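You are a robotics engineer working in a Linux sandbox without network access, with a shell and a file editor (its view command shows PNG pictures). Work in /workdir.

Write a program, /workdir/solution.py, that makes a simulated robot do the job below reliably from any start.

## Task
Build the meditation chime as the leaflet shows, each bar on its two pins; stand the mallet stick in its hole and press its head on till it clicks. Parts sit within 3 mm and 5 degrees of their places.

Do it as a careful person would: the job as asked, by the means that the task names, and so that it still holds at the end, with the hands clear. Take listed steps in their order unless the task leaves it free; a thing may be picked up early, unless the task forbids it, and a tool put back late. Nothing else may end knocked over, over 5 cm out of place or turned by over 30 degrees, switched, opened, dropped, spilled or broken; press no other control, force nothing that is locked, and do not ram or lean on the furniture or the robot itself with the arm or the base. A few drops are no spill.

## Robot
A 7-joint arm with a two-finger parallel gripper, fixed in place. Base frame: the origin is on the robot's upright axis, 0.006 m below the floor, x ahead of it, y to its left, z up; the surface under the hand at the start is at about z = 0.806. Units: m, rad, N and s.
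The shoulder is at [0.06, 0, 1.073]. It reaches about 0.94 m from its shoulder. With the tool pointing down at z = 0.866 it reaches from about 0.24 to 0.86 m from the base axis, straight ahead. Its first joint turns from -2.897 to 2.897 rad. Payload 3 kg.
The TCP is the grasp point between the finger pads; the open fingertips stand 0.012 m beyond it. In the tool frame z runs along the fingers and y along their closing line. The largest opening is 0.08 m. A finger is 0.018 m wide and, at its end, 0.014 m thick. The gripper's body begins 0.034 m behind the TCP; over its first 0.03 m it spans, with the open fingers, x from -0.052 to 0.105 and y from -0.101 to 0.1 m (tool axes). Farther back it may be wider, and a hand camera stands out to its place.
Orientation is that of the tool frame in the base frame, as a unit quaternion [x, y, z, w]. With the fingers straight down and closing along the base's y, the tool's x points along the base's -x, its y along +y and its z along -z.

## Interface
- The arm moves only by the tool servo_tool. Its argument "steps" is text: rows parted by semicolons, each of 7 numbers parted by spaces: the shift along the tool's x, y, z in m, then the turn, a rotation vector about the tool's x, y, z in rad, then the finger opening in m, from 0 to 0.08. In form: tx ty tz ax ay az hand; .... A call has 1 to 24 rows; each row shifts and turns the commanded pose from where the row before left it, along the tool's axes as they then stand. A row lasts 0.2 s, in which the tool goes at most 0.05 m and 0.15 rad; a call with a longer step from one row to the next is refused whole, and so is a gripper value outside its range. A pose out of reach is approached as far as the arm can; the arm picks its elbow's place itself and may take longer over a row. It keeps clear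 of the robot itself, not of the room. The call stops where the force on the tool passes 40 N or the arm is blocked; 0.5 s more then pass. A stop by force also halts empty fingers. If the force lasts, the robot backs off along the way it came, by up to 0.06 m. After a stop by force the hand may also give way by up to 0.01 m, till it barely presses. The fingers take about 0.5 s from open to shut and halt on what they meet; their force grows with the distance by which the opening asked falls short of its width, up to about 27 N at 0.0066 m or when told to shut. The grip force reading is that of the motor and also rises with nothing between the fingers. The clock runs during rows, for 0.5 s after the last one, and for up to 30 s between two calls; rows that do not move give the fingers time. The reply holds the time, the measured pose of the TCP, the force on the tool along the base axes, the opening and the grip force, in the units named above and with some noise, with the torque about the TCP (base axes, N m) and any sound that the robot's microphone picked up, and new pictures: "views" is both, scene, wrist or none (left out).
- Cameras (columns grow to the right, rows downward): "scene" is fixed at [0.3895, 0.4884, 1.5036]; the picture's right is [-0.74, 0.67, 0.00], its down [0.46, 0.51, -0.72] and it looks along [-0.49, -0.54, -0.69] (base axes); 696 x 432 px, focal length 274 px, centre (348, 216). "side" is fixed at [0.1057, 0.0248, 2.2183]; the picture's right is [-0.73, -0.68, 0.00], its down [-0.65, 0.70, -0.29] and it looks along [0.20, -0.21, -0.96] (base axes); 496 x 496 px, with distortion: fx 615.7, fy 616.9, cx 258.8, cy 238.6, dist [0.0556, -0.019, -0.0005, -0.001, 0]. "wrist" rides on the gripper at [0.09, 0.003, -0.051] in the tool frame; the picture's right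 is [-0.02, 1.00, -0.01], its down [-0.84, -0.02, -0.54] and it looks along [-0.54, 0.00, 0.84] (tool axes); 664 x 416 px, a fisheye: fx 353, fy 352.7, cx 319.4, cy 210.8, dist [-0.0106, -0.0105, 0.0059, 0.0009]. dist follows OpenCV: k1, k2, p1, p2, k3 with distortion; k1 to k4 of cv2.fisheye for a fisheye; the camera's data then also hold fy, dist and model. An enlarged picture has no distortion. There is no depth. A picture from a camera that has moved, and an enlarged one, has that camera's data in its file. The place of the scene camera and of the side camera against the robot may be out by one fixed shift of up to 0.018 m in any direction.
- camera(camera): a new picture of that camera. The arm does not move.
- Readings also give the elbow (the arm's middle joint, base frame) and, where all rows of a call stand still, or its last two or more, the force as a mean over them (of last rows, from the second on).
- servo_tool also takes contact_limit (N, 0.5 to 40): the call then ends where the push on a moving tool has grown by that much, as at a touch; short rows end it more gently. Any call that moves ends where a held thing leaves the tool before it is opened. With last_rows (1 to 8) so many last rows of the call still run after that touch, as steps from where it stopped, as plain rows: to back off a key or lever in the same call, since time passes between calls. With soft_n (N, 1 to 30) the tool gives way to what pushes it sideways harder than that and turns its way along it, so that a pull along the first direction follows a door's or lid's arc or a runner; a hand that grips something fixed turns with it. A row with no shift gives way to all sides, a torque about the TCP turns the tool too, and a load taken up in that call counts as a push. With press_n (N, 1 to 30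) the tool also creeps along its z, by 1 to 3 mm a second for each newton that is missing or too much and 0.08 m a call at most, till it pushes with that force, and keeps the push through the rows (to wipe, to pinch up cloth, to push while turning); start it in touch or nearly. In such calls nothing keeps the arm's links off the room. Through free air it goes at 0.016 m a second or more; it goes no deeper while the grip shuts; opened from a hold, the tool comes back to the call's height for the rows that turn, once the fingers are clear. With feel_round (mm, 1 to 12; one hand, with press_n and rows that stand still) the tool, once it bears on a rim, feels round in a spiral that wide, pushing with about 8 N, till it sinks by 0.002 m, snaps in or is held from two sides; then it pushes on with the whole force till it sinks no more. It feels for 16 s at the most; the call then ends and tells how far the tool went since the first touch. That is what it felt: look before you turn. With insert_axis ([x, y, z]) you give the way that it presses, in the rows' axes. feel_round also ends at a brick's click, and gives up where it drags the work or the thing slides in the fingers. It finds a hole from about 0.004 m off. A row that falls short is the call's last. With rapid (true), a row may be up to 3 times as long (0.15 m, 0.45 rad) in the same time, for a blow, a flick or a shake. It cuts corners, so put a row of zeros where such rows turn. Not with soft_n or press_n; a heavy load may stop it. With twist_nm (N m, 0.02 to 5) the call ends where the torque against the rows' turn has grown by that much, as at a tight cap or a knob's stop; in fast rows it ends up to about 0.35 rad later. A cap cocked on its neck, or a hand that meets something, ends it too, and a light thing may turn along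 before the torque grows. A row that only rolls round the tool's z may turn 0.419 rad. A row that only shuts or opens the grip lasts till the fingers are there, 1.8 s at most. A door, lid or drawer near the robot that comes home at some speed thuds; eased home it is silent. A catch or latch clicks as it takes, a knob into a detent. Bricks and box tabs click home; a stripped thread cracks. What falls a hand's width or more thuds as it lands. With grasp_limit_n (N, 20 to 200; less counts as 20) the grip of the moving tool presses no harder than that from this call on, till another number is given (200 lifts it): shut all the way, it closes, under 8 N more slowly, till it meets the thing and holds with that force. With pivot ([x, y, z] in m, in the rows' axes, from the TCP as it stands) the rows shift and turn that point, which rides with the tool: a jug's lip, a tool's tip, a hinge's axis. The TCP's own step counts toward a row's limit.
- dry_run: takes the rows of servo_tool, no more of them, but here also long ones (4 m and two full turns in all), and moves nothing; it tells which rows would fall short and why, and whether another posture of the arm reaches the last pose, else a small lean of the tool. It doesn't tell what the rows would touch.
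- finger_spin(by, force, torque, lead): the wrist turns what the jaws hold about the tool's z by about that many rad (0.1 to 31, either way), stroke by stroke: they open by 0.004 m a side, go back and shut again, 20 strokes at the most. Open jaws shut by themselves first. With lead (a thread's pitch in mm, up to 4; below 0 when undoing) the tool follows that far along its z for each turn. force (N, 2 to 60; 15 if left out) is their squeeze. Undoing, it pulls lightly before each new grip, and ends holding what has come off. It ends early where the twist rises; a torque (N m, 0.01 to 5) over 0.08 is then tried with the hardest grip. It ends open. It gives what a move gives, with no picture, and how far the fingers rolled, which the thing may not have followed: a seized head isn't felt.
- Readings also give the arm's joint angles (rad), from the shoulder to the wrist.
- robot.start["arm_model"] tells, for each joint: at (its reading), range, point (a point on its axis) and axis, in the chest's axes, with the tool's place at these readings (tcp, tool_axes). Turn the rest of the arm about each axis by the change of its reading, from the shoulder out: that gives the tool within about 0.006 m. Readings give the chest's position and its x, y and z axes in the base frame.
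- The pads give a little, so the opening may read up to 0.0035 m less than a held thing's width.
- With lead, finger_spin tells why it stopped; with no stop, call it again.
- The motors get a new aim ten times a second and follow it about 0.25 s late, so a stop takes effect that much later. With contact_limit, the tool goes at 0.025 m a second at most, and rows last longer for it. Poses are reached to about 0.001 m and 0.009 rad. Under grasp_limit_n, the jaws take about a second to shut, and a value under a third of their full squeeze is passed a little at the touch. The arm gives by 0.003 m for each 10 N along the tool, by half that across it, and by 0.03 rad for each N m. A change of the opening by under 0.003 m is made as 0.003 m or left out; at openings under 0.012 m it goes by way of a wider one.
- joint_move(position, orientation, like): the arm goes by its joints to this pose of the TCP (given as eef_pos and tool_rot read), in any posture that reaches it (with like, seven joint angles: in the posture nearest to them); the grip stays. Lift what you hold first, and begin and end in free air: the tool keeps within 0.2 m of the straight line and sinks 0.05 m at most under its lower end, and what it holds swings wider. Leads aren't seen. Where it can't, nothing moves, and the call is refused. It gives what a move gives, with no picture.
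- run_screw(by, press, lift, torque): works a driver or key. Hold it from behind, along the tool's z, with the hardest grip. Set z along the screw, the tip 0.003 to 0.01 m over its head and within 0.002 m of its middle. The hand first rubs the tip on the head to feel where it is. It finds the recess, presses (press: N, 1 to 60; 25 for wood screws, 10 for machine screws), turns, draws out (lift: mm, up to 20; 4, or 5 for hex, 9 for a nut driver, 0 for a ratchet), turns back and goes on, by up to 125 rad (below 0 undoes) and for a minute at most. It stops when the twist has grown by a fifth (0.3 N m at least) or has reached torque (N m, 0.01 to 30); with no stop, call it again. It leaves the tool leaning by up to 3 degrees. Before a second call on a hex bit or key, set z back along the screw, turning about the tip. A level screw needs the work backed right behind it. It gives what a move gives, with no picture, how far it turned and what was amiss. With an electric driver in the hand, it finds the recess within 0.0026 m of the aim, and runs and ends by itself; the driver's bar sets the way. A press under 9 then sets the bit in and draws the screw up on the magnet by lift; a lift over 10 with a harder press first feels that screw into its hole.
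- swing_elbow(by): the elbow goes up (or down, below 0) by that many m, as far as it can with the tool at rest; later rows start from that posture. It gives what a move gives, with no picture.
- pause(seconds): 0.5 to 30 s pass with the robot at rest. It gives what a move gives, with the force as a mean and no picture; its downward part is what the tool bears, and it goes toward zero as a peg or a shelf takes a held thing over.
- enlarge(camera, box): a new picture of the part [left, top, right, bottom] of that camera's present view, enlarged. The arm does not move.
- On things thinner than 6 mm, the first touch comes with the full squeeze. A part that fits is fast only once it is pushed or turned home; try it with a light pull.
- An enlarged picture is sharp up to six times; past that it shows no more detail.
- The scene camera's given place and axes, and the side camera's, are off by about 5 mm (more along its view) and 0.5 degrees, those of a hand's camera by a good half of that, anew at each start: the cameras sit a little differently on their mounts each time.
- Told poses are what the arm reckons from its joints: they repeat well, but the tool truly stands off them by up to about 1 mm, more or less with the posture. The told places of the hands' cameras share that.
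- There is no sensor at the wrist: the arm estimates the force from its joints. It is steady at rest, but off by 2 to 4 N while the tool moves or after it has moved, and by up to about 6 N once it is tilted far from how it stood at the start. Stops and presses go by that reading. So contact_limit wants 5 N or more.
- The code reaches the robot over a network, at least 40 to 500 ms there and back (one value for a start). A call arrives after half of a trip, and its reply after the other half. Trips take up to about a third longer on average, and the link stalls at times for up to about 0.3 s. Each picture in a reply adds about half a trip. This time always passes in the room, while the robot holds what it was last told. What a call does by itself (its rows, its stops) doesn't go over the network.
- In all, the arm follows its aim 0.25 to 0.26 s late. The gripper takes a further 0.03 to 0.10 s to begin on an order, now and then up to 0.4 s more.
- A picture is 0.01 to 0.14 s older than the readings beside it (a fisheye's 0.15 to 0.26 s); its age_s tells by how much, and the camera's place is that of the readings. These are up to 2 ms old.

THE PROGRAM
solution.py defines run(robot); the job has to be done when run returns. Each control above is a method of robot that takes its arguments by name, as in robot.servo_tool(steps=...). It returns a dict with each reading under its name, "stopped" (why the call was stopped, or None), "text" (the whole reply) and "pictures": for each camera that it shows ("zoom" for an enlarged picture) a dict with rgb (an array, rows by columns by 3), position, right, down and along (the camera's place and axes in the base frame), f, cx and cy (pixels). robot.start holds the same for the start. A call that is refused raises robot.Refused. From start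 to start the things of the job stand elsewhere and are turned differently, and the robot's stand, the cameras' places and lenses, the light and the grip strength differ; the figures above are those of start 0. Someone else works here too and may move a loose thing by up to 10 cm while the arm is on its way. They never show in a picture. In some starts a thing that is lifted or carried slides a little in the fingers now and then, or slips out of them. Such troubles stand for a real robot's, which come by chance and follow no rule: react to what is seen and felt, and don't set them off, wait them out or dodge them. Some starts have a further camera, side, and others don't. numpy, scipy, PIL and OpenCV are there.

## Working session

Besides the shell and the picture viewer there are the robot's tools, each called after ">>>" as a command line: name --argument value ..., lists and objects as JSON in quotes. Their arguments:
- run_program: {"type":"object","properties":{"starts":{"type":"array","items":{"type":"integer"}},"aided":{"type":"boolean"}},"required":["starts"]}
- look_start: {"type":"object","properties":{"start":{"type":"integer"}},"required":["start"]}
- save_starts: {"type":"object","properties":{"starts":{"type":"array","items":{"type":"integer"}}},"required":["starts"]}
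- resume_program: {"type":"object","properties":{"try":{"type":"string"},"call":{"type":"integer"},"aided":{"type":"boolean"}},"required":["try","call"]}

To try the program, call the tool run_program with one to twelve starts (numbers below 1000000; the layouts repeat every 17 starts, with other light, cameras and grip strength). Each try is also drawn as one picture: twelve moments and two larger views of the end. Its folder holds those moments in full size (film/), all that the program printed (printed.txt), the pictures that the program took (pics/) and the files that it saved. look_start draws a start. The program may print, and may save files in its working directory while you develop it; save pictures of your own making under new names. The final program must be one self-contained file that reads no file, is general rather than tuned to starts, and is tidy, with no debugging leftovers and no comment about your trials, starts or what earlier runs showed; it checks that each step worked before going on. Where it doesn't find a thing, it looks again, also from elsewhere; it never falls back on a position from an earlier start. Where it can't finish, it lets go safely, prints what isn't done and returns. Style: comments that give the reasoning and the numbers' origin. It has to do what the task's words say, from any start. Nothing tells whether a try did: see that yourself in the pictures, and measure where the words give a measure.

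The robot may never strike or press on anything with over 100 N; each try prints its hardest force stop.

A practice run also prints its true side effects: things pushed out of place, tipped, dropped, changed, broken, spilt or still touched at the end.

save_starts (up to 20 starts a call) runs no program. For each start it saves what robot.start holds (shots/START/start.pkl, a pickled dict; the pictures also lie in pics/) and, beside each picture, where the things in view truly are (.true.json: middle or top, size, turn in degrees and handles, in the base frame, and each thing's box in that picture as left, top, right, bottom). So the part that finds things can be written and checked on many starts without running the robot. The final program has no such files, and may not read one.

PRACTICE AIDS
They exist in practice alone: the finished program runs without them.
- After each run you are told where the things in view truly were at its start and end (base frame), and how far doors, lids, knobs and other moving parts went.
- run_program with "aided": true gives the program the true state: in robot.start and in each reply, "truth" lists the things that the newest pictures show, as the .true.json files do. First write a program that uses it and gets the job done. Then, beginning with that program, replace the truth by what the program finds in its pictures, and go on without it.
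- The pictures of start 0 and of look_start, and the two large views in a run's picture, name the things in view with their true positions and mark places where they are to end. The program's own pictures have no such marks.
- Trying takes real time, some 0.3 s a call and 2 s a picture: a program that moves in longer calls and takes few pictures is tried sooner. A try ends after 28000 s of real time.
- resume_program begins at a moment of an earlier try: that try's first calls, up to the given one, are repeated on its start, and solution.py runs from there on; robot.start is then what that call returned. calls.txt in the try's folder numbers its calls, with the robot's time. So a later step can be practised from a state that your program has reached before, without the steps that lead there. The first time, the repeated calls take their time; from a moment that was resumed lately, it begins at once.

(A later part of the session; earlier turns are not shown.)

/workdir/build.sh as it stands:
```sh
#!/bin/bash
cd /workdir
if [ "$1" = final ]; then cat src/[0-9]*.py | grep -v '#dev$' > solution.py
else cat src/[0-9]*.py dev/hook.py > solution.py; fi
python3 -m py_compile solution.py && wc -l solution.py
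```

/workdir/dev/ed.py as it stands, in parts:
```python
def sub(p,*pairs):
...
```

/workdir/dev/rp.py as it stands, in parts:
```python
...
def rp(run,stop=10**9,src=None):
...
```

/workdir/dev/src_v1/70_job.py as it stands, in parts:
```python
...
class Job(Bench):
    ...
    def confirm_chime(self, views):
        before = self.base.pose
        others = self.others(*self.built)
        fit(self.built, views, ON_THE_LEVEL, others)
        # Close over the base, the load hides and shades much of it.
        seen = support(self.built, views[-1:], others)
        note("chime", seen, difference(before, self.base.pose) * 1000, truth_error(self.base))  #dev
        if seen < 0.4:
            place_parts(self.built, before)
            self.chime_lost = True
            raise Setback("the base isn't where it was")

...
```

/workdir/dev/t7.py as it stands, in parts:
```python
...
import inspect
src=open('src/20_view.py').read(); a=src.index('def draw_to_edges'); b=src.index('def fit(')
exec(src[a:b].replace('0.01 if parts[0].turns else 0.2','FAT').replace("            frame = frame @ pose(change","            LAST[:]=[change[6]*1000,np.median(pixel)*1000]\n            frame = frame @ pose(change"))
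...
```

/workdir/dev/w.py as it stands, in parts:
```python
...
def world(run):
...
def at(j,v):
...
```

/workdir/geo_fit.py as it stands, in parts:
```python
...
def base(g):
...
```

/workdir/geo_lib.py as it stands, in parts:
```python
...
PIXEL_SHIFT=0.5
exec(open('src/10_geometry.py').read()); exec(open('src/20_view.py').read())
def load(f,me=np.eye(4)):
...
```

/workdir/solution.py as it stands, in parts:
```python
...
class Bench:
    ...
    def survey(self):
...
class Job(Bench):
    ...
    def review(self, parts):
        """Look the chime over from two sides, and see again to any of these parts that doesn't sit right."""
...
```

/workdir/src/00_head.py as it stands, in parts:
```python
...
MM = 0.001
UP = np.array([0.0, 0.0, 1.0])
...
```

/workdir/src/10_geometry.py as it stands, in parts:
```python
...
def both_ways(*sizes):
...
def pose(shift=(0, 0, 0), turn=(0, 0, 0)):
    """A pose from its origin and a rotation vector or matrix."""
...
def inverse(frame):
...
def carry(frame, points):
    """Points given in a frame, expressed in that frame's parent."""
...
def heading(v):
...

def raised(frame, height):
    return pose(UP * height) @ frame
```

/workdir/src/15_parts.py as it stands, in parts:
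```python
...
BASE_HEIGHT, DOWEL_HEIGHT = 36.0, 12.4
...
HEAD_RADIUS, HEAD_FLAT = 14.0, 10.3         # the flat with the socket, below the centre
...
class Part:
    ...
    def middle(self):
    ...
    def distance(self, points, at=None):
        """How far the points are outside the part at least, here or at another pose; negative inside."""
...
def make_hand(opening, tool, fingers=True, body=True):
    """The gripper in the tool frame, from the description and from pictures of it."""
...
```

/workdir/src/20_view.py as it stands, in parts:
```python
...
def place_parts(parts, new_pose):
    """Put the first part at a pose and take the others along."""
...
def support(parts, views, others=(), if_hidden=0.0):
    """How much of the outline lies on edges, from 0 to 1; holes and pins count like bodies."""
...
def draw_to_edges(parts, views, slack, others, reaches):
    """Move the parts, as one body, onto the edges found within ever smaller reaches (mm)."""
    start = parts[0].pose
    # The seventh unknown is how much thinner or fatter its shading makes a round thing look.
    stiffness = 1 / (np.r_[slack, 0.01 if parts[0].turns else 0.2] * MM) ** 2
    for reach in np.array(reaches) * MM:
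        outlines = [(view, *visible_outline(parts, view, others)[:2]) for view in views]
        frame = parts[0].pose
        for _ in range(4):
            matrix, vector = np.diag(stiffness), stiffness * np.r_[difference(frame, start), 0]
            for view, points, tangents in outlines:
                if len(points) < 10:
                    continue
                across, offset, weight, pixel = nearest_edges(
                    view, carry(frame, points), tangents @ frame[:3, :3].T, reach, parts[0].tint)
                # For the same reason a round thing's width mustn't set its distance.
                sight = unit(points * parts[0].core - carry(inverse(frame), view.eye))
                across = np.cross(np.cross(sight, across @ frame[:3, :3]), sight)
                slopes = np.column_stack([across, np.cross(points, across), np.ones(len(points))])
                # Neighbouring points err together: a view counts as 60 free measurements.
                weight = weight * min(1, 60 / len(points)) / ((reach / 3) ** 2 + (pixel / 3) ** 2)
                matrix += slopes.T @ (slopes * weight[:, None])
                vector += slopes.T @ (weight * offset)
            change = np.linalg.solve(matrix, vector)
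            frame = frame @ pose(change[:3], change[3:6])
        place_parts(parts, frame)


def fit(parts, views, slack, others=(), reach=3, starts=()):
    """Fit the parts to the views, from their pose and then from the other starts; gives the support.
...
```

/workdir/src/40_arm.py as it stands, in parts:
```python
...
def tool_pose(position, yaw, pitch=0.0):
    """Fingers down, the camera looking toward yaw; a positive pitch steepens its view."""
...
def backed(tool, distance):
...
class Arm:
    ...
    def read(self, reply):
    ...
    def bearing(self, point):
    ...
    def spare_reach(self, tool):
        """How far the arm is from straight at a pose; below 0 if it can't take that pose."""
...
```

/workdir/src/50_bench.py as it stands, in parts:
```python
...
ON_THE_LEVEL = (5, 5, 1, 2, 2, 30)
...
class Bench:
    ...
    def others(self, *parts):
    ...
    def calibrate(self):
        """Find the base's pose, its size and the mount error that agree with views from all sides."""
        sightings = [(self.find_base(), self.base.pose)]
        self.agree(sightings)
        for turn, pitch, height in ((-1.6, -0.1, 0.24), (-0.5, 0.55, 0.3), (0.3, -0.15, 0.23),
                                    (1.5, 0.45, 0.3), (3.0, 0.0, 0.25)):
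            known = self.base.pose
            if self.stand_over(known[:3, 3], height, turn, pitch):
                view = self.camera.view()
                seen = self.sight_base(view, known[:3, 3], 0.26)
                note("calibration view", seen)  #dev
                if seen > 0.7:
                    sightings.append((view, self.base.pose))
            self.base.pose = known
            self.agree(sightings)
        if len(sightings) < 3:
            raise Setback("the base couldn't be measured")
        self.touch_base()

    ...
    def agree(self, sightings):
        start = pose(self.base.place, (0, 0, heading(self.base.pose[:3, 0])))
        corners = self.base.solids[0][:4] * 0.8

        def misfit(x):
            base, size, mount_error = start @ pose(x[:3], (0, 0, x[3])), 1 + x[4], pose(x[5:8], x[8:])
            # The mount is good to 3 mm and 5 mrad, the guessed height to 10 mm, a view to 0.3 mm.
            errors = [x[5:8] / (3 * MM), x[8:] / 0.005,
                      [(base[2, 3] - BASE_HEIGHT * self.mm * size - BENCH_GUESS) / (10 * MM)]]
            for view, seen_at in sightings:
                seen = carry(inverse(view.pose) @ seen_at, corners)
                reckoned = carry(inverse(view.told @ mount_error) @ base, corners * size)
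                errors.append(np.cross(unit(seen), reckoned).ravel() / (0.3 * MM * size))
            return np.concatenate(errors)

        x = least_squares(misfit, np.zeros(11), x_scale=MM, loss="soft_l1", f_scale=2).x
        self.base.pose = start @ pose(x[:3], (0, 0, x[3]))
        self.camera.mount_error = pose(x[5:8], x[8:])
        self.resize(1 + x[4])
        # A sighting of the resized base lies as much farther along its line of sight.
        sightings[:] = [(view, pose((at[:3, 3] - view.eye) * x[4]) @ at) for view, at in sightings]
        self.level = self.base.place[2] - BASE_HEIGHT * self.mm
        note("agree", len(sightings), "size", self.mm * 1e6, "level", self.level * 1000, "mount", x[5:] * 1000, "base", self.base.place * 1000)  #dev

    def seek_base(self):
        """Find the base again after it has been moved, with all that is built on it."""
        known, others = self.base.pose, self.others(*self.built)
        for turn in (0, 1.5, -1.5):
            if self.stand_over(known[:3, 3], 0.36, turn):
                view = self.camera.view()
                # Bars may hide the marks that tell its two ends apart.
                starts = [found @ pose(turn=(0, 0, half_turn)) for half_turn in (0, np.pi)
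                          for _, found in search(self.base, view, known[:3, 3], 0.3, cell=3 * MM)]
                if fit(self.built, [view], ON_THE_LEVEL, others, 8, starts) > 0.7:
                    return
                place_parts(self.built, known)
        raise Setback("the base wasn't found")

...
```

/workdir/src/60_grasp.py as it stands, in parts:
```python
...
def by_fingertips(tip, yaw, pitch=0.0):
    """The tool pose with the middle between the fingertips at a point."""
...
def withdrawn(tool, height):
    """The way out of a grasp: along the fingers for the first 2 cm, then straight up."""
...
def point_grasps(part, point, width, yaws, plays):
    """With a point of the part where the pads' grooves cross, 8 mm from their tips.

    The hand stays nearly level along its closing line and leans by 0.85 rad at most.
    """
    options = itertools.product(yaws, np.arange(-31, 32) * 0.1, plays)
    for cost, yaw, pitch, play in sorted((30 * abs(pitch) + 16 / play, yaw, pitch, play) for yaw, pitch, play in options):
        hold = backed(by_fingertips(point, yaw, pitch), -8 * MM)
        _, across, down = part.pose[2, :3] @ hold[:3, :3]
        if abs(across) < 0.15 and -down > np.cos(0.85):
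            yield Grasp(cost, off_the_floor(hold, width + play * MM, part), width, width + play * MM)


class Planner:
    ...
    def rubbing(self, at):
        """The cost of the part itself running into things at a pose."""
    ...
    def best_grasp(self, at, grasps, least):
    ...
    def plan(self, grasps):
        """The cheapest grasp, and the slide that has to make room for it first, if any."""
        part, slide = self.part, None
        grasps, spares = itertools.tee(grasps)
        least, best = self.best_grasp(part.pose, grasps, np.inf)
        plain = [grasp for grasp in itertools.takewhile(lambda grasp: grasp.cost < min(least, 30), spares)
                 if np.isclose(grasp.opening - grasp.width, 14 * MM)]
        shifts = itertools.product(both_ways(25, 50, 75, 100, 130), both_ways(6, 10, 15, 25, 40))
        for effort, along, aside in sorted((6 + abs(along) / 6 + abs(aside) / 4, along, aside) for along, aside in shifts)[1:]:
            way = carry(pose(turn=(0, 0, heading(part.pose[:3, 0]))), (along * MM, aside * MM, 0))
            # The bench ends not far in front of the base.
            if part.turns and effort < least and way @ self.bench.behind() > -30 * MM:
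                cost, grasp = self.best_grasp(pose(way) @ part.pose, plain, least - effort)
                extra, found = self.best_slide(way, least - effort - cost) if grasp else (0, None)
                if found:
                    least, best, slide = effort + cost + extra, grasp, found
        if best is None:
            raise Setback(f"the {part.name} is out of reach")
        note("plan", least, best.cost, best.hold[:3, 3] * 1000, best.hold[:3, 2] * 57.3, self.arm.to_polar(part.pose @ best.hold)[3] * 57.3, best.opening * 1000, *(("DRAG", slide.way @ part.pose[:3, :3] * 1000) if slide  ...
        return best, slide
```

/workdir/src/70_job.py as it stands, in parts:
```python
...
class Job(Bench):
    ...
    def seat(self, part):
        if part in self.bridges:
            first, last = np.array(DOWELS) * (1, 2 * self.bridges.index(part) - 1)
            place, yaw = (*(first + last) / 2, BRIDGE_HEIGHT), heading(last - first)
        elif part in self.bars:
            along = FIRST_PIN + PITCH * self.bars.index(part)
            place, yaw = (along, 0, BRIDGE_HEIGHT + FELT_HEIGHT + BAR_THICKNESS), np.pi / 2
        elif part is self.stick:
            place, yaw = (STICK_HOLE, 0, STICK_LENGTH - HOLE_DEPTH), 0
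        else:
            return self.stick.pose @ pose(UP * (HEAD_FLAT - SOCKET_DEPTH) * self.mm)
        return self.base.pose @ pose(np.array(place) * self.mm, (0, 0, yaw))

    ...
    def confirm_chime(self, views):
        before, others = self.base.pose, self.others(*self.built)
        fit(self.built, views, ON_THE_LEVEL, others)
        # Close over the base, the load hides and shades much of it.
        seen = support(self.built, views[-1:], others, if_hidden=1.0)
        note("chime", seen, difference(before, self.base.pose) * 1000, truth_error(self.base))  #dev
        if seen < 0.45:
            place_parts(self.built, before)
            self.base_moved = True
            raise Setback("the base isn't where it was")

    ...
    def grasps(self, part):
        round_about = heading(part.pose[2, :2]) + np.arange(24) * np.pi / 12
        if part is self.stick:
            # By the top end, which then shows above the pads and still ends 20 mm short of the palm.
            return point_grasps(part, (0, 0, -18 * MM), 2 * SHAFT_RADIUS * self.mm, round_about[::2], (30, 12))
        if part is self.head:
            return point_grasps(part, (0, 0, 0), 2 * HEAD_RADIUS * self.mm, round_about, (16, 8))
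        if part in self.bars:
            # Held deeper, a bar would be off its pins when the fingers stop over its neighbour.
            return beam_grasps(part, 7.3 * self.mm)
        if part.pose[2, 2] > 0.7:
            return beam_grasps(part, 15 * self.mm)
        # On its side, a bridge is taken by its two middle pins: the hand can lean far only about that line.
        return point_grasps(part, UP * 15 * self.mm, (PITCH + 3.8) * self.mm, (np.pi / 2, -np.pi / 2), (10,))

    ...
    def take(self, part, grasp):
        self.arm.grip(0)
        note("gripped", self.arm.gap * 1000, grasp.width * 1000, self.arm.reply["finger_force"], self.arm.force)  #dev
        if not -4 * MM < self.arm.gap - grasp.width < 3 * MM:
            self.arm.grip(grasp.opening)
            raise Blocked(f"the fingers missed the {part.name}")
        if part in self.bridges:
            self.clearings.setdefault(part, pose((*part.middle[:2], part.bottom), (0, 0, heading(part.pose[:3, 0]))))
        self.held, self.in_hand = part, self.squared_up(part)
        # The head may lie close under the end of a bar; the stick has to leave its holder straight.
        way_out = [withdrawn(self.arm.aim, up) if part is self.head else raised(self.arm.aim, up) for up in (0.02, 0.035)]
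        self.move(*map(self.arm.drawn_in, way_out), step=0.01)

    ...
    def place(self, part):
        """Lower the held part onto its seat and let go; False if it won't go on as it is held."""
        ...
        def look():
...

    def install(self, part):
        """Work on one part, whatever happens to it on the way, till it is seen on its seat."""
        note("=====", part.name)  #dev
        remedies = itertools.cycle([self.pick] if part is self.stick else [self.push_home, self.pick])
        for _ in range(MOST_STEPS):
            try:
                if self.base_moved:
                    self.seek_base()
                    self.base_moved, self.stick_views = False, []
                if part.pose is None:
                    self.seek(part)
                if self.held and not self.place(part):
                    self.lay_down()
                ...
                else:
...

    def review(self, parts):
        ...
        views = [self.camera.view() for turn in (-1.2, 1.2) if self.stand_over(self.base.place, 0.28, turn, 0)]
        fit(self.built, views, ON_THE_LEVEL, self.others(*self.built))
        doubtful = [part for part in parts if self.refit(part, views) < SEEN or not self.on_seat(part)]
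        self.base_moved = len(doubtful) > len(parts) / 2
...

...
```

View /workdir/v/a.png

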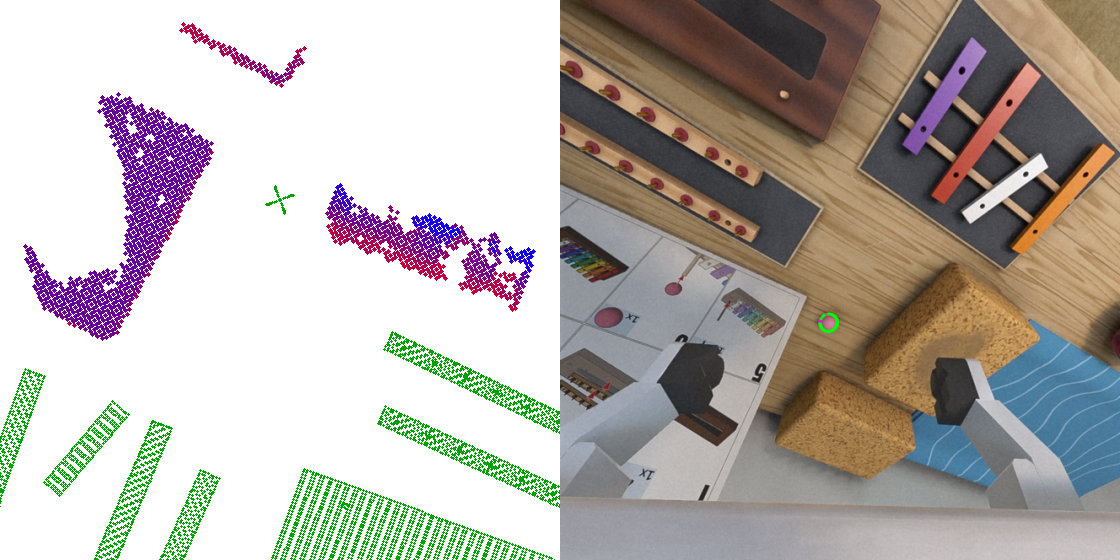

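```bash
cd /workdir
python3 - <<'E'
exec(open('/workdir/dev/ed.py').read())
sub('10_geometry.py','''def raised(frame, height):
    return pose(UP * height) @ frame
''','''def raised(frame, height):
    return pose(UP * height) @ frame


def levelled(frame, height):
    return pose((*frame[:2, 3], height), (0, 0, heading(frame[:3, 0])))
''')
sub('20_view.py','''    # The seventh unknown is how much thinner or fatter its shading makes a round thing look.
    stiffness = 1 / (np.r_[slack, 0.01 if parts[0].turns else 0.2] * MM) ** 2''','''    # The seventh unknown is how much thinner or fatter blur and shading make a thing look.
    stiffness = 1 / (np.r_[slack, 0.2] * MM) ** 2''',
"# For the same reason a round thing's width mustn't set its distance.","# A round thing's outline is too short to tell its distance.")
sub('50_bench.py','''        start = pose(self.base.place, (0, 0, heading(self.base.pose[:3, 0])))
''','''        start = levelled(self.base.pose, self.base.place[2])
''','''    def seek_base(self):''','''    def fit_chime(self, views, **options):
        """Fit the base and all that is built on it. It starts level each time, so errors don't add up."""
        place_parts(self.built, levelled(self.base.pose, self.level + BASE_HEIGHT * self.mm))
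        return fit(self.built, views, ON_THE_LEVEL, self.others(*self.built), **options)

    def seek_base(self):''',
'''        known, others = self.base.pose, self.others(*self.built)
''','''        known = self.base.pose
''','fit(self.built, [view], ON_THE_LEVEL, others, 8, starts) > 0.7','self.fit_chime([view], reach=8, starts=starts) > 0.7')
sub('70_job.py','''        before, others = self.base.pose, self.others(*self.built)
        fit(self.built, views, ON_THE_LEVEL, others)
''','''        before = self.base.pose
        self.fit_chime(views)
''','support(self.built, views[-1:], others, if_hidden=1.0)','support(self.built, views[-1:], self.others(*self.built), if_hidden=1.0)',
'        fit(self.built, views, ON_THE_LEVEL, self.others(*self.built))\n','        self.fit_chime(views)\n',
'pose((*part.middle[:2], part.bottom), (0, 0, heading(part.pose[:3, 0])))','levelled(part.pose, part.bottom)',
'''                    if part in self.bridges:
                        part.pose = self.seat(part)     # the dowels hold it closer than the camera measures
                    self.built.append(part)
                    return
''','''                    return self.add_to_chime(part)
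''','''    def install(self, part):''','''    def add_to_chime(self, part):
        """The dowels place a bridge, and the felts level a bar, more exactly than the camera measures."""
        if part in self.bridges:
            part.pose = self.seat(part)
        elif part in self.bars:
            part.pose = self.seat(part) @ levelled(inverse(self.seat(part)) @ part.pose, 0)
        self.built.append(part)

    def install(self, part):''',
'np.arange(24) * np.pi / 12\n        if part is self.stick','np.arange(48) * np.pi / 24\n        if part is self.stick',
'round_about[::2], (30, 12))','round_about[::4], ((30, 0), (12, 0)))',
'''            return point_grasps(part, (0, 0, 0), 2 * HEAD_RADIUS * self.mm, round_about, (16, 8))''',
'''            # In a tight corner the hand may stand off centre; the nearer finger then slides the head over.
            plays = [(16, 0)] + [(8 + 2 * abs(aside), aside) for aside in both_ways(6, 12, 18)]
            return point_grasps(part, (0, 0, 0), 2 * HEAD_RADIUS * self.mm, round_about, plays)''',
'(np.pi / 2, -np.pi / 2), (10,))','(np.pi / 2, -np.pi / 2), [(10, 0)])')
sub('60_grasp.py','''    for cost, yaw, pitch, play in sorted((30 * abs(pitch) + 16 / play, yaw, pitch, play) for yaw, pitch, play in options):
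        hold = backed(by_fingertips(point, yaw, pitch), -8 * MM)
''','''    costed = [(30 * abs(pitch) + 8 / (play / 2 - abs(aside)) + abs(aside) / 2, yaw, pitch, play, aside)
              for yaw, pitch, (play, aside) in options]
    for cost, yaw, pitch, play, aside in sorted(costed):
        hold = by_fingertips(point, yaw, pitch) @ pose((0, aside * MM, 8 * MM))
''','''        least, best = self.best_grasp(part.pose, grasps, np.inf)
''','''        least, best = self.best_grasp(part.pose, grasps, np.inf)
        # A ball would roll, the stick fall, and a part with a peg through it take the base along.
        slides = part.turns and self.rubbing(part.pose) < 10
''','if part.turns and effort < least','if slides and effort < least')
E
./build.sh; sed -i "s/for st,which in .*/for st,which in ((5,'head'),):/; s/n<8/n<0/" dev/t6.py; time python3 dev/t6.py
```

```text
1770 solution.py
# 5
plan 96.48 35.00 [10.2 -15.1 5.3] [30.1 28.0 -39.9] 109.66 72.22
0.8803311851840618 strain 7.3 spare 16 low 9 f-skin 32.1 b-skin 20.6 b-cl -0.6 f-cl -1.2
real	0m6.073s
user	0m6.616s
sys	0m0.356s
```

```bash
cd /workdir && cat > dev/x_head.py <<'E'

def _build(self):
    self.survey()
    for part in (self.stick, self.head): self.install(part)
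    self.review([self.stick, self.head])
Job.build=_build
MOST_STEPS=6
E
./build.sh && cat dev/x_head.py >> solution.py
```

```text
1770 solution.py
```

>>> run_program --starts '[5,11]' --aided true

```text
start 5: the program ran to its end; ended at 390 s after 166 calls; force stops 0; side effects: none; picture: runs/013_start5/film.png
truly, at the start (base frame, m): chime base middle [0.411, 0.385, 0.82], turned -45.0 degrees; pin bridge middle [0.518, 0.459, 0.821], turned 131.0 degrees; pin bridge middle [0.554, 0.522, 0.821], turned 130.0 degrees; chime bar middle [0.169, 0.593, 0.816], turned 132.0 degrees; chime bar middle [0.08, 0.692, 0.816], turned 136.0 degrees; chime bar middle [0.595, 0.173, 0.816], turned 134.0 degrees; chime bar middle [0.678, 0.061, 0.816], turned -47.0 degrees; chime bar middle [0.554, 0.212, 0.816], turned 151.0 degrees; chime bar middle [0.64, 0.124, 0.816], turned 145.0 degrees; chime bar middle [0.206, 0.543, 0.816], turned 131.0 degrees; chime bar middle [0.147, 0.655, 0.816], turned -65.0 degrees; mallet stick middle [0.637, 0.351, 0.879], turned 18.0 degrees; mallet head middle [0.427, 0.801, 0.808], turned 95.0 degrees; bar board middle [0.155, 0.621, 0.804], turned -49.0 degrees
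truly, at the end (base frame, m): chime base middle [0.411, 0.385, 0.82], turned -45.0 degrees; pin bridge middle [0.518, 0.459, 0.821], turned 131.0 degrees; pin bridge middle [0.554, 0.522, 0.821], turned 130.0 degrees; chime bar middle [0.169, 0.593, 0.816], turned 132.0 degrees; chime bar middle [0.08, 0.692, 0.816], turned 136.0 degrees; chime bar middle [0.595, 0.173, 0.816], turned 134.0 degrees; chime bar middle [0.678, 0.061, 0.816], turned -47.0 degrees; chime bar middle [0.554, 0.212, 0.816], turned 151.0 degrees; chime bar middle [0.64, 0.124, 0.816], turned 145.0 degrees; chime bar middle [0.206, 0.543, 0.816], turned 131.0 degrees; chime bar middle [0.147, 0.655, 0.816], turned -65.0 degrees; mallet stick middle [0.514, 0.283, 0.882], turned 5.0 degrees; mallet head middle [0.427, 0.801, 0.808], turned 95.0 degrees; yoga block middle [0.256, 0.875, 0.834], turned 38.0 degrees; chime leaflet middle [0.671, 0.669, 0.928], turned -50.0 degrees; yoga block middle [0.472, 1.044, 0.834], turned 127.0 degrees
truly, parts that move: middle bench drawer slides from 0 (shut) to 360 (open) mm: 0 at the start, 0 to 0 on the way, 0 at the end; add key slides from 0 (shut) to 2 (open) mm: -0 at the start, -0 to -0 on the way, -0 at the end; start key slides from 0 (shut) to 2 (open) mm: -0 at the start, -0 to -0 on the way, -0 at the end
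Stopped: the head couldn't be fitted. Not in place: bridge, bridge, red bar, orange bar, yellow bar, green bar, teal bar, blue bar, purple bar, white bar, head.

start 11: the program ran to its end; ended at 359 s after 213 calls; force stops 1, the hardest at 41 N; side effects: ch head is still touched; picture: runs/013_start11/film.png
truly, at the start (base frame, m): chime base middle [0.34, 0.432, 0.818], turned -44.0 degrees; pin bridge middle [0.462, 0.503, 0.818], turned 130.0 degrees; pin bridge middle [0.475, 0.549, 0.818], turned 133.0 degrees; chime bar middle [0.52, 0.195, 0.814], turned 112.0 degrees; chime bar middle [0.122, 0.62, 0.814], turned 152.0 degrees; chime bar middle [0.494, 0.236, 0.814], turned -57.0 degrees; chime bar middle [0.154, 0.58, 0.814], turned -43.0 degrees; chime bar middle [0.074, 0.638, 0.814], turned -34.0 degrees; chime bar middle [0.578, 0.062, 0.814], turned 129.0 degrees; chime bar middle [0.016, 0.671, 0.814], turned -3.0 degrees; chime bar middle [0.539, 0.12, 0.814], turned -72.0 degrees; mallet stick middle [0.598, 0.396, 0.876], turned 14.0 degrees; mallet head middle [0.316, 0.821, 0.806], turned -34.0 degrees; bar board middle [0.537, 0.149, 0.802], turned -59.0 degrees; add key middle [0.656, 0.266, 0.852], slid to -0.0 (shut 0.0, open 0.002); start key middle [0.676, 0.231, 0.852], slid to -0.0 (shut 0.0, open 0.002)
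truly, at the end (base frame, m): chime base middle [0.34, 0.432, 0.818], turned -44.0 degrees; pin bridge middle [0.462, 0.503, 0.818], turned 130.0 degrees; pin bridge middle [0.475, 0.549, 0.818], turned 133.0 degrees; chime bar middle [0.52, 0.195, 0.814], turned 112.0 degrees; chime bar middle [0.122, 0.62, 0.814], turned 152.0 degrees; chime bar middle [0.494, 0.236, 0.814], turned -57.0 degrees; chime bar middle [0.154, 0.58, 0.814], turned -43.0 degrees; chime bar middle [0.074, 0.638, 0.814], turned -34.0 degrees; chime bar middle [0.578, 0.062, 0.814], turned 129.0 degrees; chime bar middle [0.016, 0.671, 0.814], turned -3.0 degrees; chime bar middle [0.539, 0.12, 0.814], turned -72.0 degrees; mallet stick middle [0.415, 0.275, 0.916], turned -20.0 degrees; mallet head middle [0.442, 0.34, 0.96], turned -135.0 degrees; add key middle [0.656, 0.266, 0.852], slid to -0.0 (shut 0.0, open 0.002); bridge board middle [0.479, 0.53, 0.807], turned -49.0 degrees; bar board middle [0.537, 0.149, 0.802], turned -59.0 degrees
truly, parts that move: add key slides from 0 (shut) to 2 (open) mm: -0 at the start, -0 to -0 on the way, -0 at the end; start key slides from 0 (shut) to 2 (open) mm: -0 at the start, -0 to -0 on the way, -0 at the end; clear key slides from 0 (shut) to 2 (open) mm: -0 at the start, -0 to -0 on the way, -0 at the end; middle bench drawer slides from 0 (shut) to 360 (open) mm: 39.5 at the start, 39.5 to 39.5 on the way, 39.5 at the end; mat spray trigger turns from 0 (shut) to 20 (open) degrees: -0 at the start, -0 to -0 on the way, -0 at the end
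  return _methods._mean(a, axis=axis, dtype=dtype,
  ret = ret.dtype.type(ret / rcount)
[:3, :3]))
                             ~~~~~~~~~~~~~~~~~~~~~~~~~~^^^^^^^
IndexError: invalid index to scalar variable.
```

```bash
cd /workdir && W=150 ./L 013_start5 "== head" | head -40; echo; W=150 ./L 013_start11 "== head" | grep -v "in hand"| head -70
```

```text
p32 ===== head
p32 plan 142.46 29.00 [8.2 -16.2 5.3] [26.8 18.1 -47.3] 104.56 72.29
p33 refit head 1.00 [-0.9 0.7 0.1 -0.0 -0.0 0.0] T[-0.5 0.2 1.4]
p33 plan 152.45 29.00 [8.7 -15.9 5.3] [26.3 18.9 -47.3] 106.26 72.29
p34 refit head 0.99 [0.2 -0.3 1.3 0.0 0.0 -0.0] T[-0.2 -0.0 2.7]
p34 move ended row 5: touch [6.0 -1.1 -25.6 -0.1 4.5 1.4] [-2.8 -1.3 -3.1]
p34 at grasp [4.1 -0.5 -25.1 2.3 4.5 -2.2] [-2.8 -1.3 -3.1] 72.10
p34 SETBACK something is in the hand's way
p34 plan 144.18 35.00 [8.9 -15.9 5.1] [32.2 25.5 -39.9] 108.90 72.29
p35 refit head 1.00 [-0.2 -0.2 -0.0 0.0 0.0 -0.0] T[-0.5 -0.3 2.7]
p35 plan 143.16 32.00 [5.8 -10.9 5.1] [30.8 27.2 -39.9] 111.77 60.29
p36 refit head 0.87 [0.2 -0.4 3.6 -0.0 -0.0 -0.0] T[-0.2 -0.6 6.2]
p36 move ended row 8: touch [8.4 -1.3 -21.1 -2.3 3.8 1.9] [-6.6 -3.1 -5.9]
p36 at grasp [6.0 -0.6 -20.8 -2.3 3.8 1.9] [-6.6 -3.1 -5.9] 60.00
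p36 SETBACK something is in the hand's way
p36 plan 139.10 35.00 [10.1 -15.2 5.1] [30.3 27.8 -39.9] 113.19 72.29
p37 refit head 0.97 [0.2 -0.1 -0.0 -0.0 -0.0 -0.0] T[-0.0 -0.7 6.2]
p37 plan 146.43 32.00 [6.2 -10.7 5.1] [29.8 28.3 -39.9] 113.74 60.29
p38 refit head 0.66 [0.0 -0.2 1.8 0.0 -0.0 -0.0] T[-0.0 -0.9 8.0]
p38 SETBACK the head isn't where it was
p41     head 0.80 0.94 [-281.5 306.8 -23.1] [0.0 0.0 10.0]
p41     head 0.55 0.21 [-57.1 339.2 0.2] [0.0 -0.0 10.0]
p41     head 0.46 0.32 [-318.2 38.7 -30.0] [-0.0 -0.0 10.0]
p41     head 0.38 0.22 [-317.9 26.5 -22.6] [-0.0 0.0 10.0]
p41     head 0.31 0.27 [-315.8 0.3 -19.7] [-0.0 -0.0 10.0]
p41 spotted head 1.34 T[0.3 -0.2 1.2]
p43 refit head 0.80 [0.3 0.1 -0.9 0.0 0.0 -0.0] T[0.5 -0.2 0.3]
p43 plan 150.11 32.00 [8.4 -16.1 5.3] [30.0 21.6 -43.8] 106.37 72.29
p44 refit head 0.88 [-0.5 -0.0 0.4 0.0 0.0 0.0] T[0.0 -0.2 0.7]
p44 plan 148.29 32.00 [8.7 -16.0 5.3] [29.6 22.1 -43.8] 107.37 72.29
p45 refit head 0.83 [-0.6 -0.1 0.7 0.0 0.0 -0.0] T[-0.5 -0.3 1.4]
p45 move ended row 11: touch [1.9 -0.3 -11.8 -4.1 2.1 1.7] [-3.9 -0.6 -2.8]
p45 at grasp [1.7 0.0 -10.9 -4.1 2.1 1.7] [-3.9 -0.6 -2.8] 72.10
p45 SETBACK something is in the hand's way
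p47 refit head 0.95 [1.0 -0.1 -1.1 0.0 0.0 -0.0] T[0.5 -0.3 0.4]
p47 plan 146.88 35.00 [8.9 -15.9 5.1] [32.3 25.4 -39.9] 108.75 72.29
p48 refit head 0.95 [-0.5 0.1 0.2 0.0 -0.0 0.0] T[0.0 -0.2 0.6]
p48 plan 157.29 32.00 [8.9 -15.9 5.3] [29.3 22.4 -43.8] 108.05 72.29
p49 refit head 0.84 [-0.6 0.0 0.7 -0.0 -0.0 0.0] T[-0.5 -0.2 1.3]
p49 move ended row 11: touch [1.6 -0.6 -10.7 -0.2 -1.5 1.4] [-5.4 0.0 -3.4]

p32 ===== head
p32 plan 88.38 23.00 [-17.2 -5.5 4.9] [-4.9 21.8 -52.8] -16.00 72.12
p33 refit head 1.00 [0.8 -0.8 -0.5 -0.0 -0.0 0.0] T[0.0 -0.7 -0.4]
p33 plan 78.36 23.00 [-17.6 -4.1 4.9] [-3.1 22.1 -52.8] -20.67 72.12
p34 refit head 0.98 [-0.1 -1.4 1.4 -0.0 0.0 -0.0] T[-0.0 -2.1 1.0]
p34 at grasp [-0.2 0.2 -0.2 1.6 1.9 3.2] [1.4 -0.9 -0.5] 72.50
p34 gripped 26.50 28.12 34.30 [0.8 -1.0 1.9]
p34 place cost 0.05
p35 refit head 1.00 [-0.0 -0.0 0.4 0.0 0.0 -0.0] T[-1.2 -2.7 1.5]
p35 chime 0.85 [0.2 -1.6 0.1 -3.2 -0.2 1.5] T[-1.4 -1.4 2.7]
p35 refit stick 0.93 [-0.1 1.0 -0.3 3.1 -0.0 26.7] T[-0.1 0.0 0.5]
p36 refit head 1.00 [0.1 0.0 0.1 0.0 -0.0 -0.0] T[-1.8 -2.5 1.0]
p36 chime 0.91 [-0.0 -0.0 0.2 -0.3 -0.1 -1.2] T[-1.5 -1.4 2.9]
p36 refit stick 0.94 [0.0 0.2 -0.1 -0.0 -0.2 2.7] T[-0.1 -0.0 0.6]
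p36 move ended row 7: touch [-8.2 -0.8 -19.2 4.2 -2.9 3.3] [1.7 -0.5 1.3]
p36 lowered [0.8 0.3 8.9] [1.7 -0.5 1.3]
p36 head press 12 [-0.1 0.6 8.4] [0.2 -1.5 12.8] 
p36 is on? [-0.1 0.6 8.4] 0.00 0.00
p36   > servo_tool None {'heard': 'snap'} [0.3, -1.7, 20.7] 0.03
p36 head press 20 [1.0 1.1 3.1] [0.3 -1.7 20.7] snap
p37 refit head 1.00 [-0.1 -0.0 -0.4 0.0 -0.0 -0.0] T[-1.3 -2.0 1.6]
p37 chime 0.78 [0.2 -0.0 -0.2 -1.3 1.2 0.6] T[-1.4 -1.6 2.7]
p37 refit stick 0.87 [-0.2 -0.2 0.8 1.6 -1.3 0.3] T[-0.0 -0.1 1.0]
p37 is on? [0.8 1.1 2.3] 0.00 0.00
p38 off aim [3.0 -1.0 11.1 -0.3 -2.9 1.6]
p40 refit head 1.00 [3.7 4.7 1.0 0.0 -0.0 0.0] T[0.2 0.7 0.3]
p40 on seat? head [3.7 4.7 1.0] 0.00
p40 move ended row 13: touch [-0.5 -0.3 -8.5 -4.3 1.3 3.6] [0.6 -0.2 1.8]
p40 touch True [0.3 0.5 0.5] [-0.0 -0.0 -0.0]
p41 off aim [1.8 -1.1 4.1 -0.1 -0.7 1.4]
p43 refit head 1.00 [3.9 4.8 0.8 0.0 -0.0 0.0] T[-0.6 -0.3 0.1]
p43 on seat? head [3.9 4.8 0.8] 0.00
p43 plan 1.00 1.00 [0.0 -0.0 4.0] [-0.0 0.0 -57.3] 16.15 44.12
p44 refit head 1.00 [0.1 0.0 -0.0 0.0 -0.0 0.0] T[-0.5 -0.3 0.1]
p44 plan 1.00 1.00 [0.0 -0.0 4.0] [-0.0 0.0 -57.3] 16.16 44.12
p45 refit head 0.98 [1.0 -0.5 1.9 -0.0 0.0 0.0] T[-0.1 -0.4 2.0]
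p45 at grasp [-0.3 -0.5 0.2 4.5 -1.7 -1.7] [0.2 -0.7 1.2] 44.70
p45 gripped 26.00 28.12 33.40 [-0.2 -0.4 1.0]
p45 place cost 0.00
p46 refit head 0.98 [0.3 0.3 -0.4 -0.0 0.0 0.0] T[0.3 -1.3 2.0]
p46 chime 0.68 [-0.2 1.1 -0.3 5.9 -2.7 -1.4] T[-0.6 -0.6 2.4]
p46 refit stick 0.71 [0.4 -0.3 -0.6 -5.3 3.7 15.7] T[-2.1 0.1 0.5]
p46 off aim [-1.3 -1.3 -6.8 4.7 -2.9 -2.9]
p47 refit head 1.00 [0.1 0.2 0.0 0.0 -0.0 0.0] T[-0.4 0.2 0.7]
p47 chime 0.73 [0.1 -0.2 0.2 3.4 -0.1 -0.0] T[-0.6 -0.8 2.7]
p47 refit stick 0.59 [-0.1 0.6 -0.2 -3.2 -0.2 -6.7] T[-2.1 0.0 0.6]
p47 move ended row 2: touch [-1.0 -3.3 -10.7 9.9 -2.6 1.7] [0.2 -1.1 4.2]
p47 off aim [-0.7 -2.2 -5.8 5.8 -4.5 -8.3]
p48 refit head 1.00 [-0.9 -1.1 0.8 -0.0 -0.0 -0.0] T[-1.1 -0.4 0.6]
p48 chime 0.68 [-0.0 0.2 0.0 -3.1 0.8 0.3] T[-0.5 -0.7 2.7]
p48 refit stick 0.59 [-0.1 -0.5 0.1 2.4 -0.4 -4.9] T[-3.2 0.0 0.6]
p48 move ended row 2: touch [-0.9 -2.4 -10.3 8.1 -5.9 -2.9] [0.6 -0.8 2.2]
p48 off aim [-0.7 -1.2 -5.7 10.4 0.0 7.1]
p49 refit head 1.00 [0.4 0.4 0.0 -0.0 0.0 0.0] T[-0.0 -0.3 -0.3]
p49 chime 0.70 [-0.1 -0.1 -0.1 0.7 0.1 -0.0] T[-0.7 -0.6 2.5]
p49 refit stick 0.59 [0.1 0.2 0.1 -0.2 -0.0 8.5] T[-3.2 0.0 0.5]
p49   > servo_tool row 5: the force on the tool passed its limit at 41 N (the readings are from after the stop); the commanded pose is now the measure
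p49 move ended row 5: the force on the tool passed its limit at 41 N (the  [-1.5 -4.7 -37.1 9.2 -12.9 1.3] [-0.6 -0.5 0.9]
p49 lowered [1.4 0.3 21.1] [-0.6 -0.5 0.9]
p49 head press 12 [2.8 3.7 19.7] [2.0 0.5 12.5] 
p49 is on? [2.8 3.7 19.7] 0.00 0.00
p49 is on? [2.8 3.7 19.7] 0.00 0.00
p49 is on? [2.8 3.7 19.7] 0.00 0.00
p50 refit head 0.97 [0.1 0.1 4.6 0.0 0.0 0.0] T[1.0 0.7 -0.9]
p50 chime 0.70 [0.0 0.0 0.1 -0.2 -0.1 -0.1] T[-0.6 -0.7 2.6]
p50 refit stick 0.58 [-0.0 -0.0 -0.1 -0.3 0.1 -5.9] T[-3.2 0.0 0.6]
p50 is on? [2.8 3.8 24.2] 0.00 0.00
p51 refit head 1.00 [0.0 0.0 0.4 -0.0 -0.0 -0.0] T[-0.6 -0.0 -1.7]
p51 chime 0.74 [-0.1 0.1 0.1 0.1 -0.6 -0.2] T[-0.6 -0.6 2.8]
p51 refit stick 0.60 [0.1 -0.0 -0.2 -0.0 0.4 -0.9] T[2.8 -1.0 -25.4]
```

```bash
cd /workdir && python3 - <<'E'
import pickle
for r in ('013_start5','013_start11'):
    st,C=pickle.load(open(f'/workdir/runs/{r}/calls.pkl','rb')); seen=set()
    for n,kw,q in C:
        for t in (q.get('truth') or []) if isinstance(q,dict) else []:
            k=(t['name'],tuple(t.get('centre',())))
            if k not in seen and ('yoga' in t['name'] or 'leaflet' in t['name']): seen.add(k); print(r[4:],{a:b for a,b in t.items() if a!='box'})
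for r in ('010_start2','010_start9','009_start4'):
    st,C=pickle.load(open(f'/workdir/runs/{r}/calls.pkl','rb')); L={}
    for n,kw,q in C:
        for t in (q.get('truth') or []) if isinstance(q,dict) else []:
            if 'mallet' in t['name']: L[t['name']]=(t['centre'],t['tilt'])
    print(r,L)
E
python3 p.py 013_start5 2 0.7 45 013_start11 33
```

```text
start5 {'name': 'chime leaflet', 'centre': [0.659, 0.661, 0.928], 'size': [0.42, 0.193, 0.265], 'yaw': -46.0, 'tilt': 0, 'foot_top_z': [0.796, 1.061]}
start5 {'name': 'yoga block', 'centre': [0.256, 0.875, 0.834], 'size': [0.228, 0.152, 0.076], 'yaw': 38.0, 'tilt': 0, 'foot_top_z': [0.796, 0.872]}
start5 {'name': 'yoga block', 'centre': [0.472, 1.044, 0.834], 'size': [0.228, 0.152, 0.076], 'yaw': 127.0, 'tilt': 0, 'foot_top_z': [0.796, 0.872]}
start5 {'name': 'chime leaflet', 'centre': [0.66, 0.662, 0.928], 'size': [0.42, 0.193, 0.265], 'yaw': -46.0, 'tilt': 0, 'foot_top_z': [0.796, 1.061]}
start5 {'name': 'chime leaflet', 'centre': [0.661, 0.663, 0.928], 'size': [0.42, 0.193, 0.265], 'yaw': -47.0, 'tilt': 0, 'foot_top_z': [0.796, 1.061]}
start5 {'name': 'chime leaflet', 'centre': [0.666, 0.666, 0.928], 'size': [0.42, 0.193, 0.265], 'yaw': -48.0, 'tilt': 0, 'foot_top_z': [0.796, 1.061]}
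start5 {'name': 'chime leaflet', 'centre': [0.668, 0.667, 0.928], 'size': [0.42, 0.193, 0.265], 'yaw': -49.0, 'tilt': 0, 'foot_top_z': [0.796, 1.061]}
start5 {'name': 'chime leaflet', 'centre': [0.671, 0.669, 0.928], 'size': [0.42, 0.193, 0.265], 'yaw': -50.0, 'tilt': 0, 'foot_top_z': [0.796, 1.061]}
start11 {'name': 'chime leaflet', 'centre': [0.596, 0.681, 0.926], 'size': [0.42, 0.193, 0.265], 'yaw': -48.0, 'tilt': 0, 'foot_top_z': [0.793, 1.059]}
start11 {'name': 'yoga block', 'centre': [0.19, 0.888, 0.907], 'size': [0.228, 0.152, 0.076], 'yaw': -60.0, 'tilt': 90, 'foot_top_z': [0.793, 1.021]}
start11 {'name': 'yoga block', 'centre': [0.39, 1.085, 0.831], 'size': [0.228, 0.152, 0.076], 'yaw': 126.0, 'tilt': 0, 'foot_top_z': [0.793, 0.869]}
010_start2 {'mallet stick': ([0.498, 0.339, 0.893], 0), 'mallet head': ([0.498, 0.339, 0.969], 1)}
010_start9 {'mallet stick': ([0.367, -0.035, 0.881], 0), 'mallet head': ([0.367, -0.035, 0.955], 3)}
009_start4 {'mallet stick': ([0.416, -0.168, 0.883], 0), 'mallet head': ([0.416, -0.168, 0.961], 2)}
```

View /workdir/v/a.png

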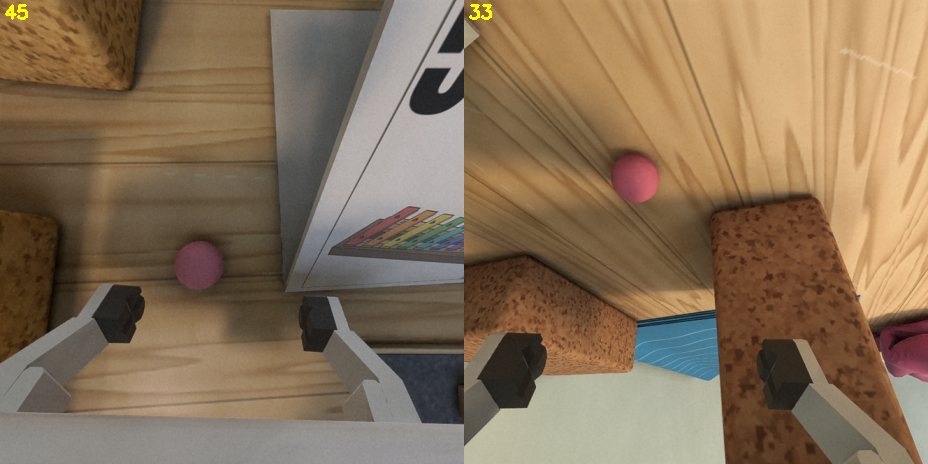

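```bash
cd /workdir && cat > dev/t9.py <<'E'
exec(open('dev/w.py').read())
from scipy.optimize import differential_evolution
j,V=world('010_start5'); at(j,V[23]); j.arm.aim=V[23].tool; del V
def grid(*r): return np.stack(np.meshgrid(*[np.linspace(a,b,int((b-a)/.003)+1) for a,b in r]),-1).reshape(-1,3)
g=grid((-.114,.114),(-.076,.076),(0,.076)); g=g[(abs(g[:,0])>.113)|(abs(g[:,1])>.075)|(g[:,2]>.075)]
cork=carry(pose((.256,.875,.796),(0,0,np.radians(38))),g)
g=grid((-.21,.21),(0,0),(0,.265)); g[:,1]=-.0965+g[:,2]*np.tan(.52)
leaf=carry(pose((.659,.661,.796),(0,0,np.radians(-46))),g)
h=np.array([.427,.801,.8063]); P=np.vstack([cork,leaf]); P=P[np.linalg.norm(P-h,axis=1)<.2]
c=j.clutter[np.linalg.norm(j.clutter-h,axis=1)<.13]
print('cloud vs leaf', np.percentile(carry(inverse(pose((.659,.661,.796),(0,0,np.radians(-46)))@pose((0,-.0965,0),(-.52,0,0))),c[(c[:,0]>.44)&(c[:,1]<.86)])[:,:2],[0,10,50,90],axis=0).T*1000)
print('cloud vs cork', np.percentile(carry(inverse(pose((.256,.875,.796),(0,0,np.radians(38)))),c[(c[:,0]<.40)])[:,1:],[0,10,50,90,100],axis=0).T*1000)
def tool(x): return tool_pose(h,x[0],x[1])@pose(turn=(x[2],0,0))@pose((0,x[3]*MM,(x[4]-12)*MM))
for roll,bite,margin in ((0,8,0),(0,4,0),(.4,8,0),(.4,4,0),(.4,4,7)):
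  def f(x):
    t=tool(x); hand=make_hand((34+2*abs(x[3]))*MM,t)
    return -min(hand.distance(P).min(),hand.distance(P,withdrawn(t,.02)).min(),carry(t,np.vstack(hand.solids[4:]))[:,2].min()-.796,carry(t,np.vstack(hand.solids[:4]))[:,2].min()-.796+.012,3*(j.arm.spare_reach(t)+margin*MM)+.01)*1000
  r=min((differential_evolution(f,[b,(-1,1),(-roll-1e-6,roll+1e-6),(-22,22),(bite,8.01)],seed=1,maxiter=40,popsize=12,polish=False) for b in ((-1,.5),(.3,2.7))),key=lambda r:r.fun)
  print(roll,bite,margin,'clear',-r.fun.round(1),r.x.round(2),'bearing',j.arm.bearing(h).round(2))
E
time python3 dev/t9.py
```

```text
cloud vs leaf [[-212.92 -207.08 -183.85 -150.21]
 [ -14.21   -7.49   -3.31    1.24]]
cloud vs cork [[-82.55 -79.99 -76.54 -63.24 -51.72]
 [ 32.    36.    64.    76.8   80.  ]]
0 8 0 clear -2.4 [  0.6   -0.54  -0.   -20.2    8.  ] bearing 1.14
0 4 0 clear -2.4 [  0.61  -0.55   0.   -18.04   7.26] bearing 1.14
0.4 8 0 clear -0.3 [ 0.26 -0.38 -0.38 -2.18  8.01] bearing 1.14
0.4 4 0 clear 1.7 [ 0.24 -0.35 -0.37 -4.82  4.08] bearing 1.14
0.4 4 7 clear 4.2 [-0.02 -0.27 -0.4  -0.39  4.1 ] bearing 1.14
real	2m14.268s
user	2m13.454s
sys	0m0.825s
```

```bash
cd /workdir && sed -i 's/for b in ((-1,.5),(.3,2.7))/for b in ((2.6,4.6),)/; s/((0,8,0),(0,4,0),(.4,8,0),(.4,4,0),(.4,4,7))/((0,8,0),(0,4,0),(.15,4,0),(.4,4,0))/' dev/t9.py && time python3 dev/t9.py | tail -4
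```

```text
0 8 0 clear -0.4 [ 4.1   0.9  -0.    3.23  8.  ] bearing 1.14
0 4 0 clear 1.0 [4.12 0.89 0.   3.19 4.01] bearing 1.14
0.15 4 0 clear 1.1 [ 4.14  0.91 -0.02  2.91  4.41] bearing 1.14
0.4 4 0 clear 1.1 [4.09 0.9  0.03 2.83 4.25] bearing 1.14
real	0m51.718s
user	0m51.381s
sys	0m0.496s
```

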